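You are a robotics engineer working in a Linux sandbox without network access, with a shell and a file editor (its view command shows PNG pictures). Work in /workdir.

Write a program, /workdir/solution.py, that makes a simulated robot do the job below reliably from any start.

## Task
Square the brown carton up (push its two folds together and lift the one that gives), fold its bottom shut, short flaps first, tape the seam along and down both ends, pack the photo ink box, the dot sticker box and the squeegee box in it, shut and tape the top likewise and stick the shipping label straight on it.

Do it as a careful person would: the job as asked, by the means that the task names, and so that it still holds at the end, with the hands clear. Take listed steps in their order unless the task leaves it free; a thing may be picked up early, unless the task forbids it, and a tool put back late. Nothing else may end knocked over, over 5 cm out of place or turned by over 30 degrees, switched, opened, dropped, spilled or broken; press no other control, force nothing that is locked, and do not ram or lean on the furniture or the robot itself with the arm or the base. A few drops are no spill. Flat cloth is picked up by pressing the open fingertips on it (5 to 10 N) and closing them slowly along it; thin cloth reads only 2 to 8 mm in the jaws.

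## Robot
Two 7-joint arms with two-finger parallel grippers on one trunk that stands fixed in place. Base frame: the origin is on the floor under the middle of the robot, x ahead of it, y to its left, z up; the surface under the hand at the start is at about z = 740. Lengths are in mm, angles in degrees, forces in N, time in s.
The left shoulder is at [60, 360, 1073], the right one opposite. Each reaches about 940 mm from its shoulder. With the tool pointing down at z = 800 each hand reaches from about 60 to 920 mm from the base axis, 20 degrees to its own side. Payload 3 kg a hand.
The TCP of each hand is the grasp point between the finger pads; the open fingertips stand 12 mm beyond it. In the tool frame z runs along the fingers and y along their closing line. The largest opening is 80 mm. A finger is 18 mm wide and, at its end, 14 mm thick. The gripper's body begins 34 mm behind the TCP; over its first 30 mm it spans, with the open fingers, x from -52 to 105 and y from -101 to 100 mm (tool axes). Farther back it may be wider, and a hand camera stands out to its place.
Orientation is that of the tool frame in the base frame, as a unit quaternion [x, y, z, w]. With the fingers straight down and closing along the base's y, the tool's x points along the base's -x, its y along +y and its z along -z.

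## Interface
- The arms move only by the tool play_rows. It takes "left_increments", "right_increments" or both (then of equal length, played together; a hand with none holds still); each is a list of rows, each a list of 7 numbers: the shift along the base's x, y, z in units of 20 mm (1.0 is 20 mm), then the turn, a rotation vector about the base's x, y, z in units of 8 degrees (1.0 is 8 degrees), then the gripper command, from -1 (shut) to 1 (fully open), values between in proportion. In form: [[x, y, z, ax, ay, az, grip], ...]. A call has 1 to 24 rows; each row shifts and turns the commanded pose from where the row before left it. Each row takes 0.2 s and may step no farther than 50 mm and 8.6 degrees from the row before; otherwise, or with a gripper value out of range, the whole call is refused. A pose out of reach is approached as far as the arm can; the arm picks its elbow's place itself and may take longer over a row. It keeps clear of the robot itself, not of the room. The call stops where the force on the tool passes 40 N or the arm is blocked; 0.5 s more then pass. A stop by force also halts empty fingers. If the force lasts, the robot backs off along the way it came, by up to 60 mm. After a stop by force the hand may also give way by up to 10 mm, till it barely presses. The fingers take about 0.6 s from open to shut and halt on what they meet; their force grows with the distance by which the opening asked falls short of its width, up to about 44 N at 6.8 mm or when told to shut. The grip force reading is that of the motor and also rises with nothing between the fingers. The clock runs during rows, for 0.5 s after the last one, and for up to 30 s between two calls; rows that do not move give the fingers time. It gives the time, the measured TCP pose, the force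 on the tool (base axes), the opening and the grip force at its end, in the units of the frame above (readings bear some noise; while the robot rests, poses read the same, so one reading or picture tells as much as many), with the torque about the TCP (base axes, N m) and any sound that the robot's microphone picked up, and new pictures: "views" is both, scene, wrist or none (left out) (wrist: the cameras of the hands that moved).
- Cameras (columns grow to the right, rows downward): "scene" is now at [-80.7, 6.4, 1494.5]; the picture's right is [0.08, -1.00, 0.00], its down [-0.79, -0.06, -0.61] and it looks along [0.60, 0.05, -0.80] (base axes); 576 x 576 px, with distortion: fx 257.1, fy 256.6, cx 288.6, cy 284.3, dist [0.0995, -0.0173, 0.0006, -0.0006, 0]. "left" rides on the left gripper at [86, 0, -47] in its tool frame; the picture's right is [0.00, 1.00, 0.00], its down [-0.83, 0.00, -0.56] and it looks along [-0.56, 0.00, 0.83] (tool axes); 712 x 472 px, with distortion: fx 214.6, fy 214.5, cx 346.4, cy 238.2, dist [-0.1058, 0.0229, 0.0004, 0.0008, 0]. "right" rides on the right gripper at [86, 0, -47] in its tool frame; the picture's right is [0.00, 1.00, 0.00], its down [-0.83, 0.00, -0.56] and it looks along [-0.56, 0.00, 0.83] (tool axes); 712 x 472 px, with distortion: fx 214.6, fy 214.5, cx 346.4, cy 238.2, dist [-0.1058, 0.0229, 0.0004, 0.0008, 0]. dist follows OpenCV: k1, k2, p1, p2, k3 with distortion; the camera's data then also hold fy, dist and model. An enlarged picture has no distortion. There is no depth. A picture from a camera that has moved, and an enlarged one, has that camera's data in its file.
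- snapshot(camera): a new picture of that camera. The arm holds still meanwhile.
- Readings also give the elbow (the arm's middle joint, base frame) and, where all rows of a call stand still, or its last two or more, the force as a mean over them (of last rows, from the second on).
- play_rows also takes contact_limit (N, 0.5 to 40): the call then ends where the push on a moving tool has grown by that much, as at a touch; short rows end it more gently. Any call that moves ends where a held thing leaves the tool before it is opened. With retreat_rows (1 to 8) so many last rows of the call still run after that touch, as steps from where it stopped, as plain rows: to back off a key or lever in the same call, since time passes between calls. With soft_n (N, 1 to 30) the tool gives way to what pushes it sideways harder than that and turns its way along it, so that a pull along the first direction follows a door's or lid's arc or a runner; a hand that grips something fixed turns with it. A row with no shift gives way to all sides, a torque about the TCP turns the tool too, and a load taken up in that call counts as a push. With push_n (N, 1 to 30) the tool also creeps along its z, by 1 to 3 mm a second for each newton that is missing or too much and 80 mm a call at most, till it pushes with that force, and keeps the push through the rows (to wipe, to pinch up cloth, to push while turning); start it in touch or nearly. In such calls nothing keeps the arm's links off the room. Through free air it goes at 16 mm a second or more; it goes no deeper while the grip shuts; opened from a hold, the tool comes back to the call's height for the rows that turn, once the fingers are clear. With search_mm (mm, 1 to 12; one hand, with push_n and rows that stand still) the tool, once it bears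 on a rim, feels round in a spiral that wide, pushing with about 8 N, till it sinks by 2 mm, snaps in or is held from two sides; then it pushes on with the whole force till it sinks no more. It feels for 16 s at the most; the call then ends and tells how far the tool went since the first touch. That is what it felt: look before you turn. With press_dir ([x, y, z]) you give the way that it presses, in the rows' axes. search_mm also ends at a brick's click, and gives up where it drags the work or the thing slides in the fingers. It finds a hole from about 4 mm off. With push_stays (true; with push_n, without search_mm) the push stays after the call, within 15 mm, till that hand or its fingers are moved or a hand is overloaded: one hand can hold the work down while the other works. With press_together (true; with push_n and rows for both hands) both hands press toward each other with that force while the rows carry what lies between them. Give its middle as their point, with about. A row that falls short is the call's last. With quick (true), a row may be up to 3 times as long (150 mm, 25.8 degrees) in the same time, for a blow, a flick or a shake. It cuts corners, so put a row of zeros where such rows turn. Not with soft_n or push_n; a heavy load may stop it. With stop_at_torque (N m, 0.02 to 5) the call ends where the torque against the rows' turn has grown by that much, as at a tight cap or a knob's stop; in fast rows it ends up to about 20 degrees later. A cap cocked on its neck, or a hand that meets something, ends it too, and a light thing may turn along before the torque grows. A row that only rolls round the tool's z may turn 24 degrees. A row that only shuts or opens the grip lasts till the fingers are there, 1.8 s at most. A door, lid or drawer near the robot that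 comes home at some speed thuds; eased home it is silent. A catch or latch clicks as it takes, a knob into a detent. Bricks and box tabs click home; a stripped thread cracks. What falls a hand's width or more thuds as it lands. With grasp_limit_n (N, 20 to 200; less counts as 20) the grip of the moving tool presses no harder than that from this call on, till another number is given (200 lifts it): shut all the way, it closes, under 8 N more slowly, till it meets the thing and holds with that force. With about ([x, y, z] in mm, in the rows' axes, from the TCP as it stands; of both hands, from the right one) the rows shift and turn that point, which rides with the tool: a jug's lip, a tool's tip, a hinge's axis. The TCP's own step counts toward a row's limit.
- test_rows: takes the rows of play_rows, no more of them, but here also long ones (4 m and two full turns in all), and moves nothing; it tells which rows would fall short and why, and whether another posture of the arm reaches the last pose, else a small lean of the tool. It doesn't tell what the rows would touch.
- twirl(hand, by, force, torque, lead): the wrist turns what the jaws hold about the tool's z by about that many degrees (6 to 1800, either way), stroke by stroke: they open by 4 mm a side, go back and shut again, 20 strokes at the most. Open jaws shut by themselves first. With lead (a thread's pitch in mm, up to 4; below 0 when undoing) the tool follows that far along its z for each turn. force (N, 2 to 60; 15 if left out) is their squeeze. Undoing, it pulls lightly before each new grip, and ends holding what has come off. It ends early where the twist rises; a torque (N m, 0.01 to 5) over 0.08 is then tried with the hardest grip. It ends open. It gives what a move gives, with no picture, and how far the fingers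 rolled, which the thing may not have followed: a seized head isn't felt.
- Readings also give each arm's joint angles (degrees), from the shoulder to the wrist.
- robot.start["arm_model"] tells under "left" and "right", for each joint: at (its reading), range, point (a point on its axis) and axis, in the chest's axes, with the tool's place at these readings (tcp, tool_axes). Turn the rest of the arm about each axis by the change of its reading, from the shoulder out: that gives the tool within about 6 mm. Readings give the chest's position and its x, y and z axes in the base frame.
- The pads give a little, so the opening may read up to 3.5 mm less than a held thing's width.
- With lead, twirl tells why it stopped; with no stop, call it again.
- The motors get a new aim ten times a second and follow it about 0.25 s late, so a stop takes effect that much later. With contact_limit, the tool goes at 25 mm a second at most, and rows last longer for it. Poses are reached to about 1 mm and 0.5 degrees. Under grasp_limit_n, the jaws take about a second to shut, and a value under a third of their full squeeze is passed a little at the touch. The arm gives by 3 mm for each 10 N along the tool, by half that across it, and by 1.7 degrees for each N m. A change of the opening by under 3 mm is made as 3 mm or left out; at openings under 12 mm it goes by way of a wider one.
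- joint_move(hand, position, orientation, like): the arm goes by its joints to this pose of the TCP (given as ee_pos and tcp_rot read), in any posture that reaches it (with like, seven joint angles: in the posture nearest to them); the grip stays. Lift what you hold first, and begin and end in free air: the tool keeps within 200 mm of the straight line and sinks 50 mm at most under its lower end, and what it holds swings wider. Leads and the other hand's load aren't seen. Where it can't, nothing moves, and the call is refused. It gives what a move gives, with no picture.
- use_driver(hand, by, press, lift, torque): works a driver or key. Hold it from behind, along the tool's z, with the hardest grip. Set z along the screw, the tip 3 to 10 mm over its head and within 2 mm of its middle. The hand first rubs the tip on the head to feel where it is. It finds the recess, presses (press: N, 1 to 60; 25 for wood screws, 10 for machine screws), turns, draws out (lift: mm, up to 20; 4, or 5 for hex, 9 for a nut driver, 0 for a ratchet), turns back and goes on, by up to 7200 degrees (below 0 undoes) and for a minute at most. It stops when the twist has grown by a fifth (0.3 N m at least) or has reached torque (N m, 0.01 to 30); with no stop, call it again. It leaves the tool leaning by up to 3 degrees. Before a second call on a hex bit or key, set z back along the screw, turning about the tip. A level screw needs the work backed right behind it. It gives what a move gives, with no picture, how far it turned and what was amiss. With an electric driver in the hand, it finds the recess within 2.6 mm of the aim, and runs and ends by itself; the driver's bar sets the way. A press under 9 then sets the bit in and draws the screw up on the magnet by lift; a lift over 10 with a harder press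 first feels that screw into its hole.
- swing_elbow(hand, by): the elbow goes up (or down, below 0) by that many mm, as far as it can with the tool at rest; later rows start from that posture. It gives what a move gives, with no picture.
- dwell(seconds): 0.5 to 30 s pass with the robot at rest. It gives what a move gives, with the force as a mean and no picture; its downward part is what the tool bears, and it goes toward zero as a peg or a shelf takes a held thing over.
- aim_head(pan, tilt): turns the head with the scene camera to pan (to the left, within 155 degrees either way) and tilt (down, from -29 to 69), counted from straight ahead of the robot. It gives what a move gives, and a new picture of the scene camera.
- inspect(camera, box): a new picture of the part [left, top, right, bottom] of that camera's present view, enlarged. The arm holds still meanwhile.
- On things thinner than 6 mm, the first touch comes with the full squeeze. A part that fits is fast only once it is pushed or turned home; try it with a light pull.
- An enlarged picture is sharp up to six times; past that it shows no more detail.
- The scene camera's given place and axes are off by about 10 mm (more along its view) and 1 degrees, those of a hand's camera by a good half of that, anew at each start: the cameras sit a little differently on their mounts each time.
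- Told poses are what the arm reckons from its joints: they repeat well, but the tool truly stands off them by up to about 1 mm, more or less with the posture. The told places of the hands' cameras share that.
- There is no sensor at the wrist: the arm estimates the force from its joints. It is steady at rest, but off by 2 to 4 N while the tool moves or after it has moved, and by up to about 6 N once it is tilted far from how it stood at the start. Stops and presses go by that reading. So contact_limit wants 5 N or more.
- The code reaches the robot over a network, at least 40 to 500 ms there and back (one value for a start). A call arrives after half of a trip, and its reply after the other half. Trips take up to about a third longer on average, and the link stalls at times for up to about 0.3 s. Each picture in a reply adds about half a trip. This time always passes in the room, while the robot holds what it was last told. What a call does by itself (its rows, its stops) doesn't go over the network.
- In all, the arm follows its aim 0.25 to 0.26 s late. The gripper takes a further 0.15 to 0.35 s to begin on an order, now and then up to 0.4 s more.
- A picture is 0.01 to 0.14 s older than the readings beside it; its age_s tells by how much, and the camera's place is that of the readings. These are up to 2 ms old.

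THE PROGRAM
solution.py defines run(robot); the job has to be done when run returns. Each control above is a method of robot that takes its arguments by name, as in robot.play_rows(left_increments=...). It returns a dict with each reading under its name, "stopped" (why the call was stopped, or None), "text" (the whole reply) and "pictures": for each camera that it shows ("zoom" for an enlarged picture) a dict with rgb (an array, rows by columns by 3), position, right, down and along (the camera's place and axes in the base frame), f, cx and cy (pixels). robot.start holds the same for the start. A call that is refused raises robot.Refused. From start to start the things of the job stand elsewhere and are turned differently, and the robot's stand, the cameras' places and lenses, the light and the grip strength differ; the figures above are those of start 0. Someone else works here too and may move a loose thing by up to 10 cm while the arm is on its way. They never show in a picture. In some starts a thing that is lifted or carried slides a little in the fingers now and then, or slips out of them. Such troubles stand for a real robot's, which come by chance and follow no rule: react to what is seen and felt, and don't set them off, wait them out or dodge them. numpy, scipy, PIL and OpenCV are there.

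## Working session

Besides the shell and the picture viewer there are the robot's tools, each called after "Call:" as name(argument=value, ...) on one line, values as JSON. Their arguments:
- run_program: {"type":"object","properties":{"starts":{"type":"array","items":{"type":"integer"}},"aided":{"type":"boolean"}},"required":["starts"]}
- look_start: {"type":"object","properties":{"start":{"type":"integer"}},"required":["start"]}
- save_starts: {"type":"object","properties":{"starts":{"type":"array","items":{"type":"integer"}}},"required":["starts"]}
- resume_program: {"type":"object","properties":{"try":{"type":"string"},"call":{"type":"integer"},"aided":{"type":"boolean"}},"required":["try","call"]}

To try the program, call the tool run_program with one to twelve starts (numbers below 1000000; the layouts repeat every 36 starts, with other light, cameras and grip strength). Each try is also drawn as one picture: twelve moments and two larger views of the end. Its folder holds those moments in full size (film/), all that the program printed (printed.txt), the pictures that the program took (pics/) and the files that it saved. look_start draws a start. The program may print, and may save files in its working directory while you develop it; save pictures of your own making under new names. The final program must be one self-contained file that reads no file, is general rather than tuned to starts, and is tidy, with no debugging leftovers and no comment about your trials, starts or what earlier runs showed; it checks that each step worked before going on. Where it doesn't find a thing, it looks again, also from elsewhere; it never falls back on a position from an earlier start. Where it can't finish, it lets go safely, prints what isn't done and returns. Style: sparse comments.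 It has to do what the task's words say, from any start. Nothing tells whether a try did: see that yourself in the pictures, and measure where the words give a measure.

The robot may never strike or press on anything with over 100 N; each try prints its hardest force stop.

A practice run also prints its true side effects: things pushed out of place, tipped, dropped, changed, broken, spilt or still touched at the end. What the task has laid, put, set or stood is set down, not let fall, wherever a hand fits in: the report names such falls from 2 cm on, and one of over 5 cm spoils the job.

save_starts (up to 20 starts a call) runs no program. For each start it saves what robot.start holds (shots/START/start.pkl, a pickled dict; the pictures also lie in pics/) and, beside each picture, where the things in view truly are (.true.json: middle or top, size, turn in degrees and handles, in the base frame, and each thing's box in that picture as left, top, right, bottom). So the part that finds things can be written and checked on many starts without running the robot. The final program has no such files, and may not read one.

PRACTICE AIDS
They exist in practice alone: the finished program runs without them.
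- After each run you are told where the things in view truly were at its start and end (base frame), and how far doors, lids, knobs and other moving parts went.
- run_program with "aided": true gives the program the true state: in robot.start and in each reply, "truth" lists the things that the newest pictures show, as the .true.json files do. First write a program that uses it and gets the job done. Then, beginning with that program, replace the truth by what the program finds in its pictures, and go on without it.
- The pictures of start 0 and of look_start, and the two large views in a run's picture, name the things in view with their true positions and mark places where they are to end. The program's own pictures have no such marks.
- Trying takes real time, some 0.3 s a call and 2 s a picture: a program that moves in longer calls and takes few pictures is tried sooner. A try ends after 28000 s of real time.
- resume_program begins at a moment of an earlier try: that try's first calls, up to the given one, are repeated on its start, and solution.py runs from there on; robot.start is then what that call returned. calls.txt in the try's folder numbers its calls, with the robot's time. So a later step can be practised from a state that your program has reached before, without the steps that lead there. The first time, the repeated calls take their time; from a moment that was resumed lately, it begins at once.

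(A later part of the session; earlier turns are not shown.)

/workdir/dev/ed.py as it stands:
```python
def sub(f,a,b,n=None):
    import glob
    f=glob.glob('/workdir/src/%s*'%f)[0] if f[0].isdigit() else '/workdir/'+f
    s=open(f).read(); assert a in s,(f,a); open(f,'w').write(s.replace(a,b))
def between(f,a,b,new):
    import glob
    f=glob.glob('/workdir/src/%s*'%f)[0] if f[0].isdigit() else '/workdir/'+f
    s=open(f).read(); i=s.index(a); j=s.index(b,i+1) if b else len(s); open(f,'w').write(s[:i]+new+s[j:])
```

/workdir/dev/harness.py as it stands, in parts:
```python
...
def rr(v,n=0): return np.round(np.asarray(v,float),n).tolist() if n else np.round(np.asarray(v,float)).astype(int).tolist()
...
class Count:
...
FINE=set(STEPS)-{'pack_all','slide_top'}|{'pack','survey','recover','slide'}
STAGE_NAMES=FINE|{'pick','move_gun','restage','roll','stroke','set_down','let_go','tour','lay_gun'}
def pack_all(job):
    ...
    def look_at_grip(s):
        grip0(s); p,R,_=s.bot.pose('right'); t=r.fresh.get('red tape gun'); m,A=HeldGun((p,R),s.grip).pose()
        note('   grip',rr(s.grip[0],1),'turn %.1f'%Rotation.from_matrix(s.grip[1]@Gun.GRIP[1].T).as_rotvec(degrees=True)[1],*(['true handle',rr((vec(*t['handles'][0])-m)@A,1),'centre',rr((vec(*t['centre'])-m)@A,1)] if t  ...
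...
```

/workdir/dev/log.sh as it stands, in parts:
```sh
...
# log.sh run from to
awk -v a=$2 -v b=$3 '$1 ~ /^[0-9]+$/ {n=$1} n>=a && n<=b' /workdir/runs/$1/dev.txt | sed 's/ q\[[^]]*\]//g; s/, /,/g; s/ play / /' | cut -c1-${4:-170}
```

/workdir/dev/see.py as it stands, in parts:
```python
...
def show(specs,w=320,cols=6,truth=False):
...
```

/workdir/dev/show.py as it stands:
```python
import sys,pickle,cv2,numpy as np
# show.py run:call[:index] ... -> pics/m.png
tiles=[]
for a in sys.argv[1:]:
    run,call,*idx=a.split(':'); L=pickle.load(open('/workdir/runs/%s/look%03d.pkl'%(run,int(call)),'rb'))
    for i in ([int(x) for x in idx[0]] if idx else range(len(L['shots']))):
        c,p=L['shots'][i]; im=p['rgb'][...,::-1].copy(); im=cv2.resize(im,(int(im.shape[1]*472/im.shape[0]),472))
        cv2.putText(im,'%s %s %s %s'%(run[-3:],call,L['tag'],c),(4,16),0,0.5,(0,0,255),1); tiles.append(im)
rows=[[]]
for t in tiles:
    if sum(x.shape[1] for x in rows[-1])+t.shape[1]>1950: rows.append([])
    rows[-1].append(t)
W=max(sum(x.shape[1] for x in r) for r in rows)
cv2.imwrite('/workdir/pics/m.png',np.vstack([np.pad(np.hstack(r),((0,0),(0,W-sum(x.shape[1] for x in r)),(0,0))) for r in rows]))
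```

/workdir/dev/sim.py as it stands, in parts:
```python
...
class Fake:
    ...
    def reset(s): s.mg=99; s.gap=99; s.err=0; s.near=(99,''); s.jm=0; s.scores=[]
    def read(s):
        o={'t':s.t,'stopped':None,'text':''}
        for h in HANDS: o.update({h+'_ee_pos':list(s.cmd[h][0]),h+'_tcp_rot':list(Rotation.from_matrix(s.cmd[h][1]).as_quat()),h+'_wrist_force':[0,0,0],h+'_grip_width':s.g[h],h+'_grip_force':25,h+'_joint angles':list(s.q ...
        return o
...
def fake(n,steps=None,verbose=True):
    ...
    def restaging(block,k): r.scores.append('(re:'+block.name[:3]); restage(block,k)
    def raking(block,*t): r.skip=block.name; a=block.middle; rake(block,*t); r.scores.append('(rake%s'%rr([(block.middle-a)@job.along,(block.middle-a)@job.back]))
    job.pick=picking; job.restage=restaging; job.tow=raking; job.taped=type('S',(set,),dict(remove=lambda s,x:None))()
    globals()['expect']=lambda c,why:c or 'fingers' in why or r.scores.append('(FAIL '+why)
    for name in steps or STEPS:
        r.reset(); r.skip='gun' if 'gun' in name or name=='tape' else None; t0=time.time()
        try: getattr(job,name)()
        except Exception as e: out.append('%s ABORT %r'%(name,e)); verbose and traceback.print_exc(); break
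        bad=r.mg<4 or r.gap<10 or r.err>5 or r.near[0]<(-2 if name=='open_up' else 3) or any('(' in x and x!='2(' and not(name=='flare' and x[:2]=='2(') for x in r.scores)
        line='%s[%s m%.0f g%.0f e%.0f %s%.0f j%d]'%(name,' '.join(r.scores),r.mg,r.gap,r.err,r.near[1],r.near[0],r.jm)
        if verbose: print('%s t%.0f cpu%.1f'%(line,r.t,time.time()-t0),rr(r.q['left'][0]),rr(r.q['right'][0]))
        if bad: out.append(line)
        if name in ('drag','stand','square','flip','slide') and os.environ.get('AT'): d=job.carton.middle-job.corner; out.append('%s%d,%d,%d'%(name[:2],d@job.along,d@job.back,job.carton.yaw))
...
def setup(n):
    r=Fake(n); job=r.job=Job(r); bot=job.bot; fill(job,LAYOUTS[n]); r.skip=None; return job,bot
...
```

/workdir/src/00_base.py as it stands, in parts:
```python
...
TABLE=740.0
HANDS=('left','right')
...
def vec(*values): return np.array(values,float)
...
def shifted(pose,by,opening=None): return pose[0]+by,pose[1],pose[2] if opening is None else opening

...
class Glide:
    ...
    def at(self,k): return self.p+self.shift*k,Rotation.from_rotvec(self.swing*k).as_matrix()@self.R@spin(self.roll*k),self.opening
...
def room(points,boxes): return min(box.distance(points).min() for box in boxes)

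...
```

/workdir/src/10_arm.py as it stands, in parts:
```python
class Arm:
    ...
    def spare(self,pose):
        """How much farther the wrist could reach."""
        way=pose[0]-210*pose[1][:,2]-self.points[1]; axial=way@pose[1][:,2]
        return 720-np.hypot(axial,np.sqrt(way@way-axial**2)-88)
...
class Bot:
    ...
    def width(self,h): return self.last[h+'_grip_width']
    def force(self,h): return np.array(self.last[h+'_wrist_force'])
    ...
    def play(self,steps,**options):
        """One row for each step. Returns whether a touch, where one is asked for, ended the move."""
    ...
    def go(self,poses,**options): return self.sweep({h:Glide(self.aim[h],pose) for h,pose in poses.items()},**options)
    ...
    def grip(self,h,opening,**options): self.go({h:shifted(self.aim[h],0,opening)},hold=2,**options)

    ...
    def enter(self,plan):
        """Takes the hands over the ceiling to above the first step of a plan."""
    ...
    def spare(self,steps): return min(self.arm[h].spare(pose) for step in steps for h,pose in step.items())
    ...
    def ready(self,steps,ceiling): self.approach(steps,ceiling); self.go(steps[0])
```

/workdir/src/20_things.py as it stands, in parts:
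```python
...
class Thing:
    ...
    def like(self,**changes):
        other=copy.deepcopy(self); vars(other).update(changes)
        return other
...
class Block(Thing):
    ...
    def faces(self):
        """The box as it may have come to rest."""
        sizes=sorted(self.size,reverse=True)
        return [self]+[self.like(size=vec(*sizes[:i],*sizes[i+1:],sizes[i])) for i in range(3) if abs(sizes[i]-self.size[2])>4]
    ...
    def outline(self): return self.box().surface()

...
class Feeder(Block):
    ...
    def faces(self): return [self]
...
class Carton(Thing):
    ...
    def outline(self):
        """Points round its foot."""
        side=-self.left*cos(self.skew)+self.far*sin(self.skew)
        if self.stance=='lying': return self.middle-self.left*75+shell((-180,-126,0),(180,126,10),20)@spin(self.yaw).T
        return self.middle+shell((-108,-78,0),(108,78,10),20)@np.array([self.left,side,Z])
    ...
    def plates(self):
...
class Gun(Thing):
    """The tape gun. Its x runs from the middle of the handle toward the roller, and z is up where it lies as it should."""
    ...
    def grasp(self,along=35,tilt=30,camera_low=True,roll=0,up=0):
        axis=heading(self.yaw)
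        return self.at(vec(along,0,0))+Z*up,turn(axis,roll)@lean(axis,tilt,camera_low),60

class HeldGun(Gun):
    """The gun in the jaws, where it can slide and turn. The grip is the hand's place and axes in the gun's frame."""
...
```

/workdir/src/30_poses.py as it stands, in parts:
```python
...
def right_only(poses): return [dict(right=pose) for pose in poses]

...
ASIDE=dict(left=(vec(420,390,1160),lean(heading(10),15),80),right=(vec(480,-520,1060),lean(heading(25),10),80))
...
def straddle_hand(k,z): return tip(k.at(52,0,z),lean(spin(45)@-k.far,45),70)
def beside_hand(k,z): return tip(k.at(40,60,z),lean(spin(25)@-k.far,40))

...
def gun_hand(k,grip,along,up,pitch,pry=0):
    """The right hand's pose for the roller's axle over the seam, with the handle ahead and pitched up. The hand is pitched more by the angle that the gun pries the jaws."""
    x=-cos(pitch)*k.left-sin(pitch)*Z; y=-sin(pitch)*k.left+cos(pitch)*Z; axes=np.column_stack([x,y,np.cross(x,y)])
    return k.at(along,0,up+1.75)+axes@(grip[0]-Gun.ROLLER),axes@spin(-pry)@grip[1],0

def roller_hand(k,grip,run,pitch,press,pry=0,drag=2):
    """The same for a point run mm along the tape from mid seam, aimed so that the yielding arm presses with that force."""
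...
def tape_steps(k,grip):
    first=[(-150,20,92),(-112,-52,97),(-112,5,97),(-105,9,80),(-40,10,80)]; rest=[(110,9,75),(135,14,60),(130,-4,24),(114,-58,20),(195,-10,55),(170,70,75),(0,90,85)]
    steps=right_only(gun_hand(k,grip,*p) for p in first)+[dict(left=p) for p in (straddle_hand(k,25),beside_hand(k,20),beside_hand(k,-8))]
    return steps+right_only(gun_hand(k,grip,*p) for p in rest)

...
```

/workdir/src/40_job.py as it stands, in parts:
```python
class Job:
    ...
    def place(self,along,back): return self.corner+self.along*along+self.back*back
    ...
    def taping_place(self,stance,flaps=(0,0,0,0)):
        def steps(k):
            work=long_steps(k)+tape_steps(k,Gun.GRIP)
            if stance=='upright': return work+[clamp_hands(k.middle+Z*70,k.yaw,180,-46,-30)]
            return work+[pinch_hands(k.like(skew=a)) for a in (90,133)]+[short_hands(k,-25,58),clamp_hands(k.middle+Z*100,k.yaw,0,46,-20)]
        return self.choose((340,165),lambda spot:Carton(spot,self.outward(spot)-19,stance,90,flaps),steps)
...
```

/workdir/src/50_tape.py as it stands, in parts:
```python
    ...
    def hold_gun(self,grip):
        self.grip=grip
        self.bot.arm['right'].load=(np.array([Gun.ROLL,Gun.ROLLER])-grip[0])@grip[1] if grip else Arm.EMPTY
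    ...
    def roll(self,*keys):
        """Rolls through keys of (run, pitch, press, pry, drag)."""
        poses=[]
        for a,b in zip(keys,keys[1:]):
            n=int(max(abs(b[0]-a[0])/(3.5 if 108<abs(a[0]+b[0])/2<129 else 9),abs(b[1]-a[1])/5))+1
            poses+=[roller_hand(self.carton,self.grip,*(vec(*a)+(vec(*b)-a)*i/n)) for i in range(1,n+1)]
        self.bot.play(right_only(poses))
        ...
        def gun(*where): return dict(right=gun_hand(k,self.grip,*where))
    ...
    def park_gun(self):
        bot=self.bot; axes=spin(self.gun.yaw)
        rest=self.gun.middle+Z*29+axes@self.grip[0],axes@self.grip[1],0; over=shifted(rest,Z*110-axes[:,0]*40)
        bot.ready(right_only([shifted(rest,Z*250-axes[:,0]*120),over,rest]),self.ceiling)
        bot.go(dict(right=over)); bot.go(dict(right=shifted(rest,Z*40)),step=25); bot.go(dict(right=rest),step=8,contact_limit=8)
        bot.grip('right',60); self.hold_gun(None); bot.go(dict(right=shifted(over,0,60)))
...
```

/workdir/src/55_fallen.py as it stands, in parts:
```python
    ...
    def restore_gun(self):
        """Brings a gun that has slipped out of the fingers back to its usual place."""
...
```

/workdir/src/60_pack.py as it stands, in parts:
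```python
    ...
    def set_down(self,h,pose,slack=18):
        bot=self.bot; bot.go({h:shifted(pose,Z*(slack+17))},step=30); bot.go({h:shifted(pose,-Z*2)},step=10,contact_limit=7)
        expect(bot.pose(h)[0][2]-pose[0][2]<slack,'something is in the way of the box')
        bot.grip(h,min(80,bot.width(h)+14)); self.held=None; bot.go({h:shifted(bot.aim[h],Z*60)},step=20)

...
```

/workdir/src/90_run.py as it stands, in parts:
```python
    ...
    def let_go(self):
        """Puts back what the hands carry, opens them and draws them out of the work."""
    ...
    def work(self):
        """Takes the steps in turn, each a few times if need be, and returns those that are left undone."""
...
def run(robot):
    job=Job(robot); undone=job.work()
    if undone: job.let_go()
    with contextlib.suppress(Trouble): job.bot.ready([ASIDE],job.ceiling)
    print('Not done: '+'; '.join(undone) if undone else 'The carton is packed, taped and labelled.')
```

```bash
cd /workdir && awk '/== fold_long/{c++} c==2' runs/074_start111/dev.txt | sed 's/ q\[[^]]*\]//g; s/, /,/g; s/ play / /; s/ t[0-9]* / /' | grep 'tape:\|roll\|grip\|let_go\|TROUBLE\|plan\|park' | head -30 | cut -c1-150; for s in 114 115 118 119 120 121 123; do echo -n "$s: "; grep -A0 'roll:994\|tape:1008' runs/074_start$s/dev.txt | sed 's/.*F\[\([^]]*\)\].* w\([0-9.]*\).*/\1 \2/; s/, /,/g' | awk '{split($1,f,","); printf "%s/%s ",f[3],$2}'; echo; done
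```

```text
   plan 19 ('left','right') l:-25 r:g19
   plan 20 ('left','right') l:-20 r:j20
431 join tape:999 r[706,-203,1120] e[0.2,-0.5,-0.2] F[3,-2,-3] M[-0.1,0.21,0.49] w22.1  
432 join tape:999 r[705,-203,1120] e[-0.5,-0.4,-0.1] F[1,-1,-4] M[-0.02,0.02,0.31] w22.1  
433 tape:999 r[706,-202,1065] e[0.4,1.1,-0.3] F[1,-3,-3] M[-0.04,0.16,0.38] w22.1  
   grip [38.8,0.0,0.1] turn -10.5 true handle [2.3,0.1,-0.9] centre [95.5,17.7,-2.0]
437 tape:1002 r[705,-201,1061] e[-0.4,1.3,-0.1] F[0,-1,-3] M[0.01,0.13,0.24] w22.1  
438 tape:1002 r[697,-190,987] e[0.1,0.6,0.5] F[1,-1,-2] M[-0.13,0.17,0.24] w22.1  
439 roll:994 r[683,-168,1045] e[1.1,-0.7,0.4] F[3,-6,-2] M[-0.37,-0.3,0.25] w24.4 rip,rip 
440 roll:994 r[654,-123,1056] e[0.7,0.3,1.6] F[2,-4,2] M[-0.22,-0.16,0.39] w23.7  
441 tape:1008 r[655,-124,1053] e[1.1,-0.5,1.1] F[2,-6,1] M[-0.64,-0.25,0.46] w23.9  
442 tape:1008 r[654,-124,1050] e[0.3,-0.6,1.1] F[2,-6,0] M[-0.6,-0.28,0.42] w23.9  
443 tape:1008 r[656,-125,1046] e[1.4,-0.8,0.5] F[3,-5,0] M[-0.75,-0.35,0.41] w24.1 rip 
444 tape:1008 r[655,-126,1042] e[1.0,-0.9,-0.3] F[3,-5,-2] M[-0.68,-0.39,0.4] w24.4  
445 roll:994 r[623,-75,1043] e[1.7,-0.7,0.4] F[6,-7,0] M[-0.9,-0.66,0.58] w30.7 rip 
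446 tape:1010 l[574,8,885] e[-1.0,0.1,0.5] F[0,2,0] M[-0.03,0.02,-0.02] w69.9  
447 tape:1010 l[634,29,880] e[0.0,0.0,0.5] F[2,2,-2] M[-0.34,0.15,-0.02] w0.0  
448 tape:1010 l[634,29,854] e[-0.2,0.1,1.8] F[2,1,3] M[0.05,-0.11,0.12] w0.0  
449 roll:994 r[534,61,1042] e[1.4,-0.4,-0.2] F[2,-3,-2] M[0.14,0.2,0.32] w22.1  
450 tape:1013 r[455,183,948] e[0.7,1.0,-0.4] F[0,-1,-4] M[0.31,0.19,0.32] w22.1 snap 
451 roll:994 r[459,184,929] e[4.5,3.0,22.7] F[1,-3,2] M[0.49,0.66,0.43] w22.1  stopped in row 7 (right hand): the force on the tool passed its limit a
   TROUBLE 451 tape stopped in row 7 (right hand): the force on the tool passed its limit at 47 N (the readings are from after the stop); the commande
452 let_go:1265 r[460,183,948] e[1.0,-1.4,-1.0] F[0,-3,-5] M[0.25,0.14,0.46] w22.1  
   plan -2 ('left','right') l:-25 r:j15
   TROUBLE 452 park_gun no posture fits the move
453 let_go:1270 r[460,184,930] e[0.7,-0.7,159.6] F[3,-1,-2] M[0.34,0.4,0.17] w22.1  stopped in row 2 (right hand): the force on the tool changed by as
454 let_go:1272 r[460,184,930] e[0.1,-0.1,-0.1] F[1,-1,1] M[0.01,0.23,0.21] w52.3  
455 let_go:1277 l[654,62,908] e[-0.7,-0.1,0.2] F[2,2,0] M[-0.16,-0.09,-0.07] w0.0  
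   plan 20 ('left','right') l:j22 r:j25
   plan 13 ('left','right') l:j13 r:g21
114: -2/24.1 6/22.0 7/22.0 9/22.0 12/22.0 13/22.0 / 12/22.0 / -1/24.9 / -3/24.4 4/22.0 8/22.0 9/22.0 / -3/22.0 / -2/24.9 
115: -2/22.0 8/22.0 8/22.0 11/22.0 14/22.0 / -4/22.0 / -3/22.0 / -2/22.0 7/22.0 11/22.0 12/22.0 / 0/22.0 / -3/22.0 
118: -4/22.0 2/22.0 6/22.0 9/22.0 10/22.0 / -4/22.0 / -5/22.3 / -5/22.0 2/22.0 7/22.0 6/22.0 / -3/22.0 / -6/22.3 
119: -3/22.6 3/22.0 8/22.0 11/22.0 12/22.0 / -2/22.0 / -3/22.3 / -2/22.6 5/22.0 10/22.0 12/22.0 / -3/22.0 / -3/22.3 
120: -5/22.2 0/22.0 9/22.0 9/22.0 / -5/22.0 / -6/22.0 / -6/22.2 -4/22.0 4/22.0 8/22.0 11/22.0 / -4/22.0 / -7/22.4 
121: 0/22.1 4/21.9 10/21.9 12/21.9 / -3/21.9 / -2/22.1 / -1/22.1 7/22.1 11/21.9 11/21.9 / -2/21.9 / -4/22.3 
123: -1/22.5 6/22.0 12/22.0 11/22.0 / -2/22.0 / 0/22.5 / -1/22.5 4/22.0 12/22.0 10/22.0 / 0/22.0 / -1/23.0 
```

```bash
cd /workdir && grep '== check_tape' runs/074_start120/dev.txt runs/074_start111/dev.txt | cut -c1-70; python3 - <<'E'
import subprocess,re
a=[]
for s in (120,):
    for m in re.findall(r'== check_tape call (\d+)',open('/workdir/runs/074_start%d/dev.txt'%s).read()): a.append('074_start%d:%s:12'%(s,m))
subprocess.run(['python3','dev/show.py']+a)
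E
```

```text
runs/074_start120/dev.txt:== check_tape call 243 real 771 inv [619.9, 
runs/074_start120/dev.txt:== check_tape call 484 real 1441 upr [615.1,
runs/074_start111/dev.txt:== check_tape call 230 real 746 inv [596.5, 
```

View /workdir/pics/m.png

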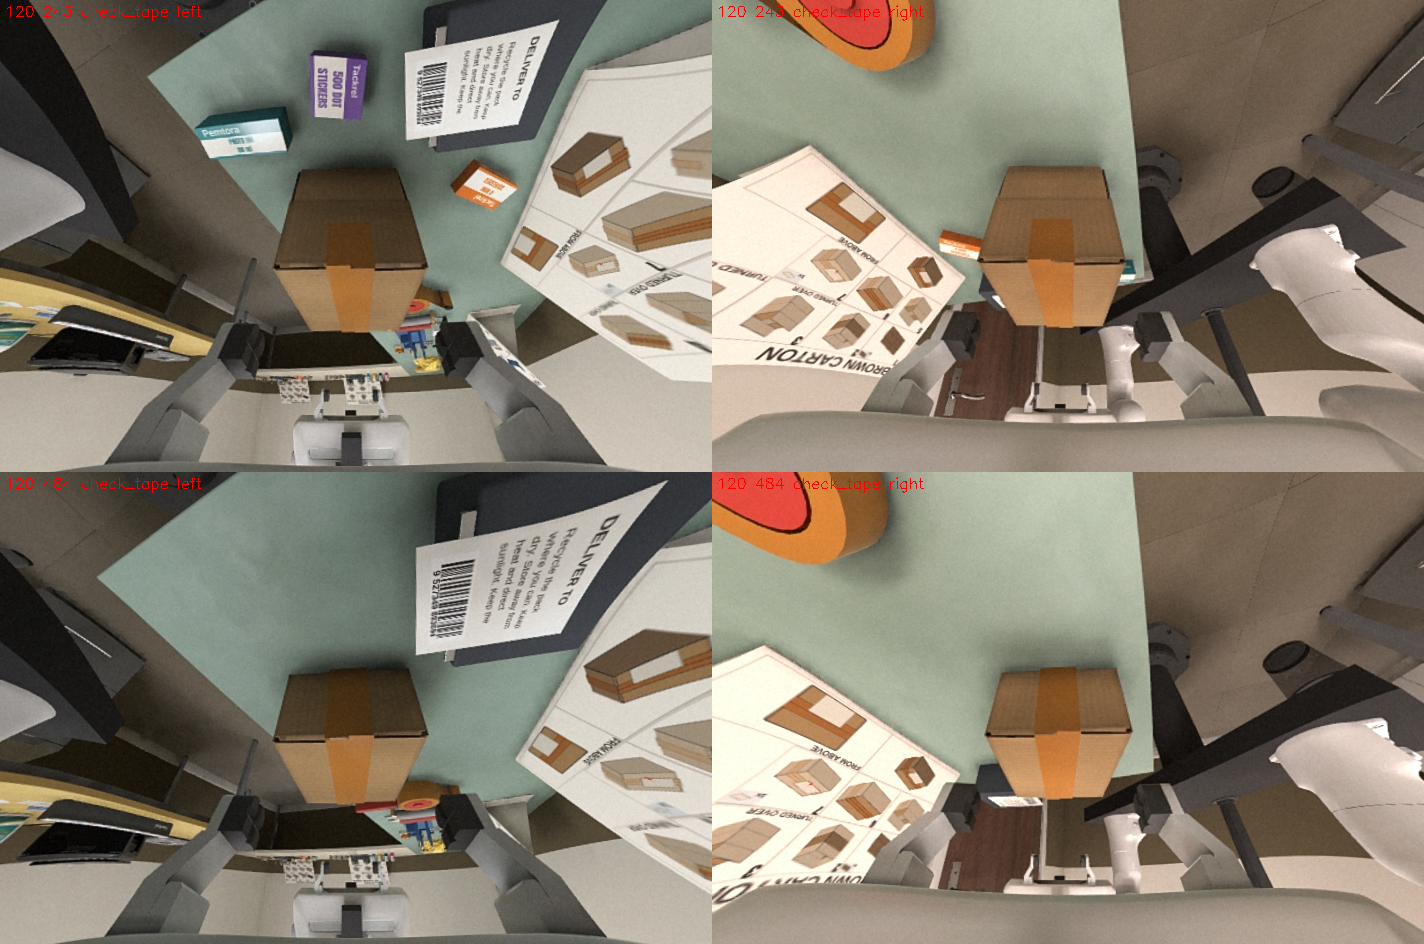

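```bash
cd /workdir && export OMP_NUM_THREADS=1 OPENBLAS_NUM_THREADS=1 && python3 - <<'E'
exec(open('dev/ed.py').read())
between('50','    def tape(self)','    def park_gun','''    def carry_gun(self,*places,**options):
        for where in places: self.bot.go(dict(right=gun_hand(self.carton,self.grip,*where)),**options)
    def lay_strip(self):
        """One strip: up the right end, along the seam and down the left end, where it is torn off."""
        bot=self.bot; k=self.carton; pry=np.interp(bot.last['right_grip_force'],(22,36),(5,0))
        self.carry_gun((-150,20,92)); self.carry_gun((-135,-55,92),hold=2); hanging,shut=bot.force('right')[2],bot.width('right')
        self.roll((-181,92,-6,0,0),(-180,92,0,0,0),(-179.5,92,3,0,0),(-179,92,6,0,0),(-179,92,6,0.4*pry,1),(-179,92,6,0.8*pry,2),(-128.5,92,6,1.1*pry,2))
        self.roll((-128.5,92,6,1.1*pry),(-118,87,6-pry,pry),(-108.5,80,9-3*pry,0.7*pry),(-104,80,12-3*pry,0.4*pry),(-100,80,15,0.3*pry))
        for _ in range(6):
            stalled=bot.width('right')>shut+0.6; lack=-12 if stalled else min(12,15-(bot.force('right')[2]-hanging))
            if abs(lack)<3: break
            self.grip=self.grip[0]+vec(0.3*lack,0,0),self.grip[1]; bot.go(dict(right=roller_hand(k,self.grip,-100,80,15,0.3*pry)),hold=2)
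        expect(abs(lack)<8,'the roller does not bear on the seam')
        self.roll((-100,80,15,0.3*pry),(-40,80,15,0))
        bot.go(dict(left=straddle_hand(k,25))); bot.go(dict(left=beside_hand(k,20))); bot.go(dict(left=beside_hand(k,-8)),step=8)
        self.roll((-40,80,15),(60,79,15),(100,77,14),(108.5,76,11))
        corner=[(119,9,75),(124,9,73),(130,11,68),(135,13,60),(137,11,52),(137,8,44),(137,5,36),(136,1,29),(133,-2,24),(128,-3,24),(124,-3,24),(120,-3,24),(117,-3,24),(115,-3,24,-0.5*pry)]
        bot.play(right_only(gun_hand(k,self.grip,*where) for where in corner))
        self.roll((134,24,8,-0.6*pry),(143,24,8,-0.9*pry),(180,24,8,-1.1*pry))
        self.carry_gun((140,-45,32),(195,-10,55),(170,70,75),swing=6)
    def tape(self):
        """Lays the strip and, however that ends, takes both hands off the carton."""
        bot=self.bot; k=self.carton
        bot.ready(tape_steps(k,self.grip),self.ceiling); self.look_at_grip()
        try: self.lay_strip()
        finally:
            roller=HeldGun(bot.aim['right'],self.grip).at(Gun.ROLLER)-k.at(0,0)
            if roller[2]<60: bot.go(dict(right=shifted(bot.aim['right'],Z*(70-roller[2])+k.left*20*np.sign(roller@k.left))),step=20)
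            self.carry_gun((0,90,85),swing=6)
            bot.go(dict(left=shifted(bot.aim['left'],Z*33))); bot.go(dict(left=shifted(beside_hand(k,100),k.left*130)))
''')
between('90','    def let_go','    def find_again','''    def let_go(self):
        """Puts back what the hands carry, opens them and draws them out of the work."""
        bot=self.bot
        with contextlib.suppress(Trouble):
            if self.grip and bot.width('right')>15: bot.go(dict(right=shifted(bot.aim['right'],Z*20)),step=10); self.park_gun()
        with contextlib.suppress(Trouble):
            if self.held and bot.width(self.held[0])>15: bot.ready([dict([self.held[:1]+(shifted(self.held[1],Z*60),)])],self.ceiling); self.set_down(*self.held)
        holding=[h for h in HANDS if bot.aim[h][2]==0 and bot.width(h)>0.8]
        with contextlib.suppress(Trouble):
            if holding: bot.go({h:shifted(bot.aim[h],Z*(TABLE+30-bot.aim[h][0][2])) for h in holding},contact_limit=7)
        with contextlib.suppress(Trouble):
            if holding: bot.go({h:shifted(bot.aim[h],0,min(80,bot.width(h)+30)) for h in holding},hold=2)
        self.hold_gun(None); self.held=None
        for h in HANDS:
            p,R,_=pose=bot.aim[h]; out=Z*(10+60*max(R[2,2],0))-60*R[:,2]
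            with contextlib.suppress(Trouble): bot.go({h:shifted(pose,out*(p[2]<self.ceiling))},step=15,grasp_limit_n=200)
''')
E
sed -i 's/^def expect(c,why): return .fingers. in why/def expect(c,why): return "fingers" in why or "bear" in why/' dev/t3.py
sed -i "s/c or 'fingers' in why or/c or 'fingers' in why or 'bear' in why or/" dev/sim.py
sed -i "s/'tour','lay_gun'}/'tour','lay_gun','lay_strip'}/" dev/harness.py
cat > dev/t3.py <<'E'
LIB=1; exec(open('/workdir/dev/sim.py').read())
expect0=expect
def expect(c,why): return 'fingers' in why or expect0(c,why)
from multiprocessing import Pool
def one(seed):
    rnd=np.random.default_rng(seed); job,bot=setup(seed%36); out=[]
    job.carton=job.taping_place(('inverted','upright')[seed%2],[90]*4); job.gun_rest=job.gun.like()
    while bot.arm['right'].spare(job.gun_rest.grasp())<25: job.gun_rest.middle=job.gun_rest.middle-(job.along*0.5+job.back*0.87)*10
    for _ in range(99):
        g=job.gun.faces()[seed%3]; g.yaw=rnd.uniform(0,360) if seed%5==0 else rnd.normal(135,30); g.middle=g.middle+(job.place(rnd.uniform(560,800),rnd.uniform(50,260))-g.at(Gun.ROLL))*(1,1,0)
        if room(g.outline(),job.carton.plates())>0 and job.carton.like().plates() and (g.at(Gun.ROLLER)-job.corner)@job.along>470: break
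    job.gun=g; d=g.at(Gun.ROLL)-job.corner; out.append('%d %s roll%s yaw%d:'%(seed,'ABE'[seed%3],rr([d@job.along,d@job.back]),g.yaw))
    for h in HANDS: bot.ready([ASIDE],job.ceiling)
    bot.robot.reset(); enter=bot.enter
    def loud(p): out.append('%s%d'%([q.name for q in traceback.extract_stack() if q.name in('tow','lay_gun','move_gun','topple_gun')][-1][:3],p.score)); enter(p)
    bot.enter=loud; t0=time.time()
    def fell(): y=job.gun; a=y.faces()[0]; a.middle=y.middle+job.back*60; job.gun=a
    job.find_again=fell
    try: job.restore_gun()
    except Trouble as t: out.append('TROUBLE %s'%t)
    return ' '.join(out)+' mg%d err%d cpu%d'%(bot.robot.mg,bot.robot.err,time.time()-t0)
for o in Pool(2).map(one,range(30),1): print(o)
E
time python3 dev/t3.py
```

```text
0 A roll[625, 59] yaw229: lay19 lay-50 TROUBLE no posture fits the move mg31 err0 cpu2
1 B roll[788, 80] yaw145: tow18 lay18 lay10 mov19 mg10 err0 cpu6
2 E roll[632, 221] yaw140: top17 tow20 lay10 lay10 mov19 mg10 err0 cpu8
3 A roll[617, 218] yaw196: tow19 lay15 lay4 mov19 mg4 err0 cpu7
4 B roll[683, 255] yaw115: tow18 lay19 lay4 mov20 mg4 err0 cpu7
5 E roll[754, 158] yaw289: top19 lay20 lay9 mov20 mg9 err0 cpu6
6 A roll[642, 128] yaw166: tow20 tow20 tow20 tow20 tow20 tow20 TROUBLE the tape gun cannot be laid right mg22 err0 cpu17
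7 B roll[775, 213] yaw135: tow17 lay20 lay-50 TROUBLE no posture fits the move mg22 err0 cpu6
8 E roll[797, 117] yaw82: top20 tow17 mov19 mg19 err0 cpu4
9 A roll[629, 177] yaw110: tow18 tow20 tow20 tow20 tow20 tow20 TROUBLE the tape gun cannot be laid right mg19 err0 cpu15
10 B roll[683, 79] yaw53: lay20 lay-50 TROUBLE no posture fits the move mg32 err0 cpu3
11 E roll[680, 176] yaw136: top20 tow18 lay14 lay10 mov19 mg10 err0 cpu8
12 A roll[787, 90] yaw134: tow18 tow18 tow20 tow20 tow20 tow20 TROUBLE the tape gun cannot be laid right mg18 err0 cpu14
13 B roll[765, 220] yaw189: tow17 lay14 lay6 mov20 mg7 err0 cpu6
14 E roll[647, 198] yaw155: top20 tow19 tow20 tow20 tow20 tow20 TROUBLE the tape gun cannot be laid right mg19 err0 cpu11
15 A roll[756, 122] yaw249: lay17 lay-50 TROUBLE no posture fits the move mg17 err0 cpu2
16 B roll[663, 70] yaw117: lay18 lay-50 TROUBLE no posture fits the move mg28 err0 cpu2
17 E roll[599, 167] yaw168: top20 tow20 lay20 lay-50 TROUBLE no posture fits the move mg20 err0 cpu5
18 A roll[732, 109] yaw122: tow20 lay19 lay-50 TROUBLE no posture fits the move mg19 err0 cpu5
19 B roll[782, 108] yaw123: tow19 lay20 lay-50 TROUBLE no posture fits the move mg22 err0 cpu4
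20 E roll[671, 76] yaw100: top20 tow20 tow20 tow20 tow20 tow20 TROUBLE the tape gun cannot be laid right mg22 err0 cpu11
21 A roll[705, 199] yaw145: tow17 tow20 tow20 tow20 tow20 tow20 TROUBLE the tape gun cannot be laid right mg23 err0 cpu11
22 B roll[608, 69] yaw93: lay20 lay9 mov20 mg9 err0 cpu3
23 E roll[714, 77] yaw151: top20 tow19 tow20 tow20 tow20 tow20 TROUBLE the tape gun cannot be laid right mg21 err0 cpu10
24 A roll[657, 171] yaw175: tow18 tow20 tow20 tow20 tow20 tow20 TROUBLE the tape gun cannot be laid right mg19 err0 cpu12
25 B roll[560, 95] yaw57: lay20 lay7 mov18 mg7 err0 cpu4
26 E roll[616, 64] yaw77: top20 mov16 mg16 err0 cpu1
27 A roll[635, 75] yaw172: lay18 lay4 mov20 mg4 err0 cpu3
28 B roll[772, 211] yaw98: TROUBLE the tape gun is out of reach mg99 err0 cpu1
29 E roll[682, 159] yaw123: top20 tow18 lay11 lay7 mov20 mg7 err0 cpu8
real	2m23.792s
user	4m28.801s
sys	0m4.540s
```

```bash
cd /workdir && wc -l src/*.py && cat src/55_fallen.py && cat dev/t3.py
```

```text
   97 src/00_base.py
  239 src/10_arm.py
  121 src/20_things.py
  113 src/30_poses.py
  230 src/35_sight.py
  192 src/40_job.py
   96 src/50_tape.py
   42 src/55_fallen.py
  144 src/60_pack.py
   32 src/70_label.py
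   76 src/90_run.py
 1382 total

    def laying_place(self):
        """Where a hanging gun can be laid, as near to its usual place as may be."""
        things=self.others(self.gun)+self.carton.plates(); rest=self.gun_rest
        def value(gun):
            outline=gun.outline()
            lacks=self.bot.spare(right_only(lay_gun_poses(gun,False)))-15,room(outline,things)-30,770-((outline-self.corner)@self.along).max()
            return np.minimum(lacks,0).sum()-norm(gun.middle-rest.middle)/20-abs(gun.yaw-rest.yaw)/4
        return max((Gun(self.place(along,back),rest.yaw+angle) for along in range(560,741,30) for back in range(-45,121,15) for angle in (0,20,40)),key=value)
    def lay_gun(self):
        """Lifts a fallen gun by its end, so lightly that it swings down between the jaws, and lays it on its proper side. False if no hand gets there."""
        gun=self.gun; bot=self.bot; things=self.others(gun)+self.carton.plates(); goal=self.laying_place()
        def path(side,swing):
            R=gun.pose()[1]@lean(heading(0),swing,side); grasp=gun.at(Gun.END)+Z*5,R,44
            return [shifted(grasp,-70*R[:,2]),grasp,bot.raised('right',(grasp[0],frame(-Z,np.cross(Z,R[:,1])),0),TABLE+370)]
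        hows=[(side,swing+180*(gun.tilt[2,2]<0)) for swing in (0,15,-15,30,-30,42,-42) for side in (False,True)]
        hows=[how for how in hows if bot.spare(right_only(path(*how)))>6 and clearance(path(*how)[:2],things)>4]
        plan,how=bot.best(((right_only(path(*how)),how) for how in hows),self.ceiling)
        if not plan or plan.score<2: return False
        self.hover(gun,lambda:right_only(path(*how))); steps=right_only(path(*how))
        self.close_in(steps[1]); bot.go(dict(right=shifted(bot.aim['right'],0,0)),hold=5,grasp_limit_n=20)
        expect(18<bot.width('right')<28,'the handle is not in the fingers')
        bot.go(steps[2],step=20); steps=right_only(lay_gun_poses(goal,how[0])); bot.ready(steps,TABLE+360)
        for step in steps[1:-1]: bot.go(step,step=25)
        bot.go(steps[-1],step=8,contact_limit=8); bot.grip('right',44,grasp_limit_n=200); bot.go(dict(right=shifted(bot.aim['right'],Z*100)))
        self.gun=goal; self.look(goal)
        return True
    def topple_gun(self):
        """Tips a gun that stands on the edge of its roll onto its side, toward the back of the table."""
        gun=self.gun; way=gun.pose()[1][:,2]*(1,1,0); way*=np.sign(way@self.back)
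        self.stroke(gun,[gun.at(Gun.ROLLER)-way*58-Z*3],way*85); self.find_again()
    def restore_gun(self):
        """Brings a gun that has slipped out of the fingers back to its usual place."""
        for _ in range(6):
            gun,rest=self.gun,self.gun_rest; up=gun.tilt[2,2]
            if up>0.99 and abs(wrap(gun.yaw-rest.yaw))<55 and self.gun_holds(gun,rest):
                self.gun=Gun(gun.middle,gun.yaw)
                if not gun.near(rest,40,15): self.move_gun(rest)
                return
            if abs(up)<0.5: self.topple_gun()
            elif not self.lay_gun(): self.tow(gun,[gun.at(Gun.ROLL)+Z*29],self.place(600,120),150)
        raise Trouble('the tape gun cannot be laid right')
LIB=1; exec(open('/workdir/dev/sim.py').read())
expect0=expect
def expect(c,why): return 'fingers' in why or expect0(c,why)
from multiprocessing import Pool
def one(seed):
    rnd=np.random.default_rng(seed); job,bot=setup(seed%36); out=[]
    job.carton=job.taping_place(('inverted','upright')[seed%2],[90]*4); job.gun_rest=job.gun.like()
    while bot.arm['right'].spare(job.gun_rest.grasp())<25: job.gun_rest.middle=job.gun_rest.middle-(job.along*0.5+job.back*0.87)*10
    for _ in range(99):
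        g=job.gun.faces()[seed%3]; g.yaw=rnd.uniform(0,360) if seed%5==0 else rnd.normal(135,30); g.middle=g.middle+(job.place(rnd.uniform(560,800),rnd.uniform(50,260))-g.at(Gun.ROLL))*(1,1,0)
        if room(g.outline(),job.carton.plates())>0 and job.carton.like().plates() and (g.at(Gun.ROLLER)-job.corner)@job.along>470: break
    job.gun=g; d=g.at(Gun.ROLL)-job.corner; out.append('%d %s roll%s yaw%d:'%(seed,'ABE'[seed%3],rr([d@job.along,d@job.back]),g.yaw))
    for h in HANDS: bot.ready([ASIDE],job.ceiling)
    bot.robot.reset(); enter=bot.enter
    def loud(p): out.append('%s%d'%([q.name for q in traceback.extract_stack() if q.name in('tow','lay_gun','move_gun','topple_gun')][-1][:3],p.score)); enter(p)
    bot.enter=loud; t0=time.time()
    def fell(): y=job.gun; a=y.faces()[0]; a.middle=y.middle+job.back*60; job.gun=a
    job.find_again=fell
    try: job.restore_gun()
    except Trouble as t: out.append('TROUBLE %s'%t)
    return ' '.join(out)+' mg%d err%d cpu%d'%(bot.robot.mg,bot.robot.err,time.time()-t0)
for o in Pool(2).map(one,range(30),1): print(o)
```

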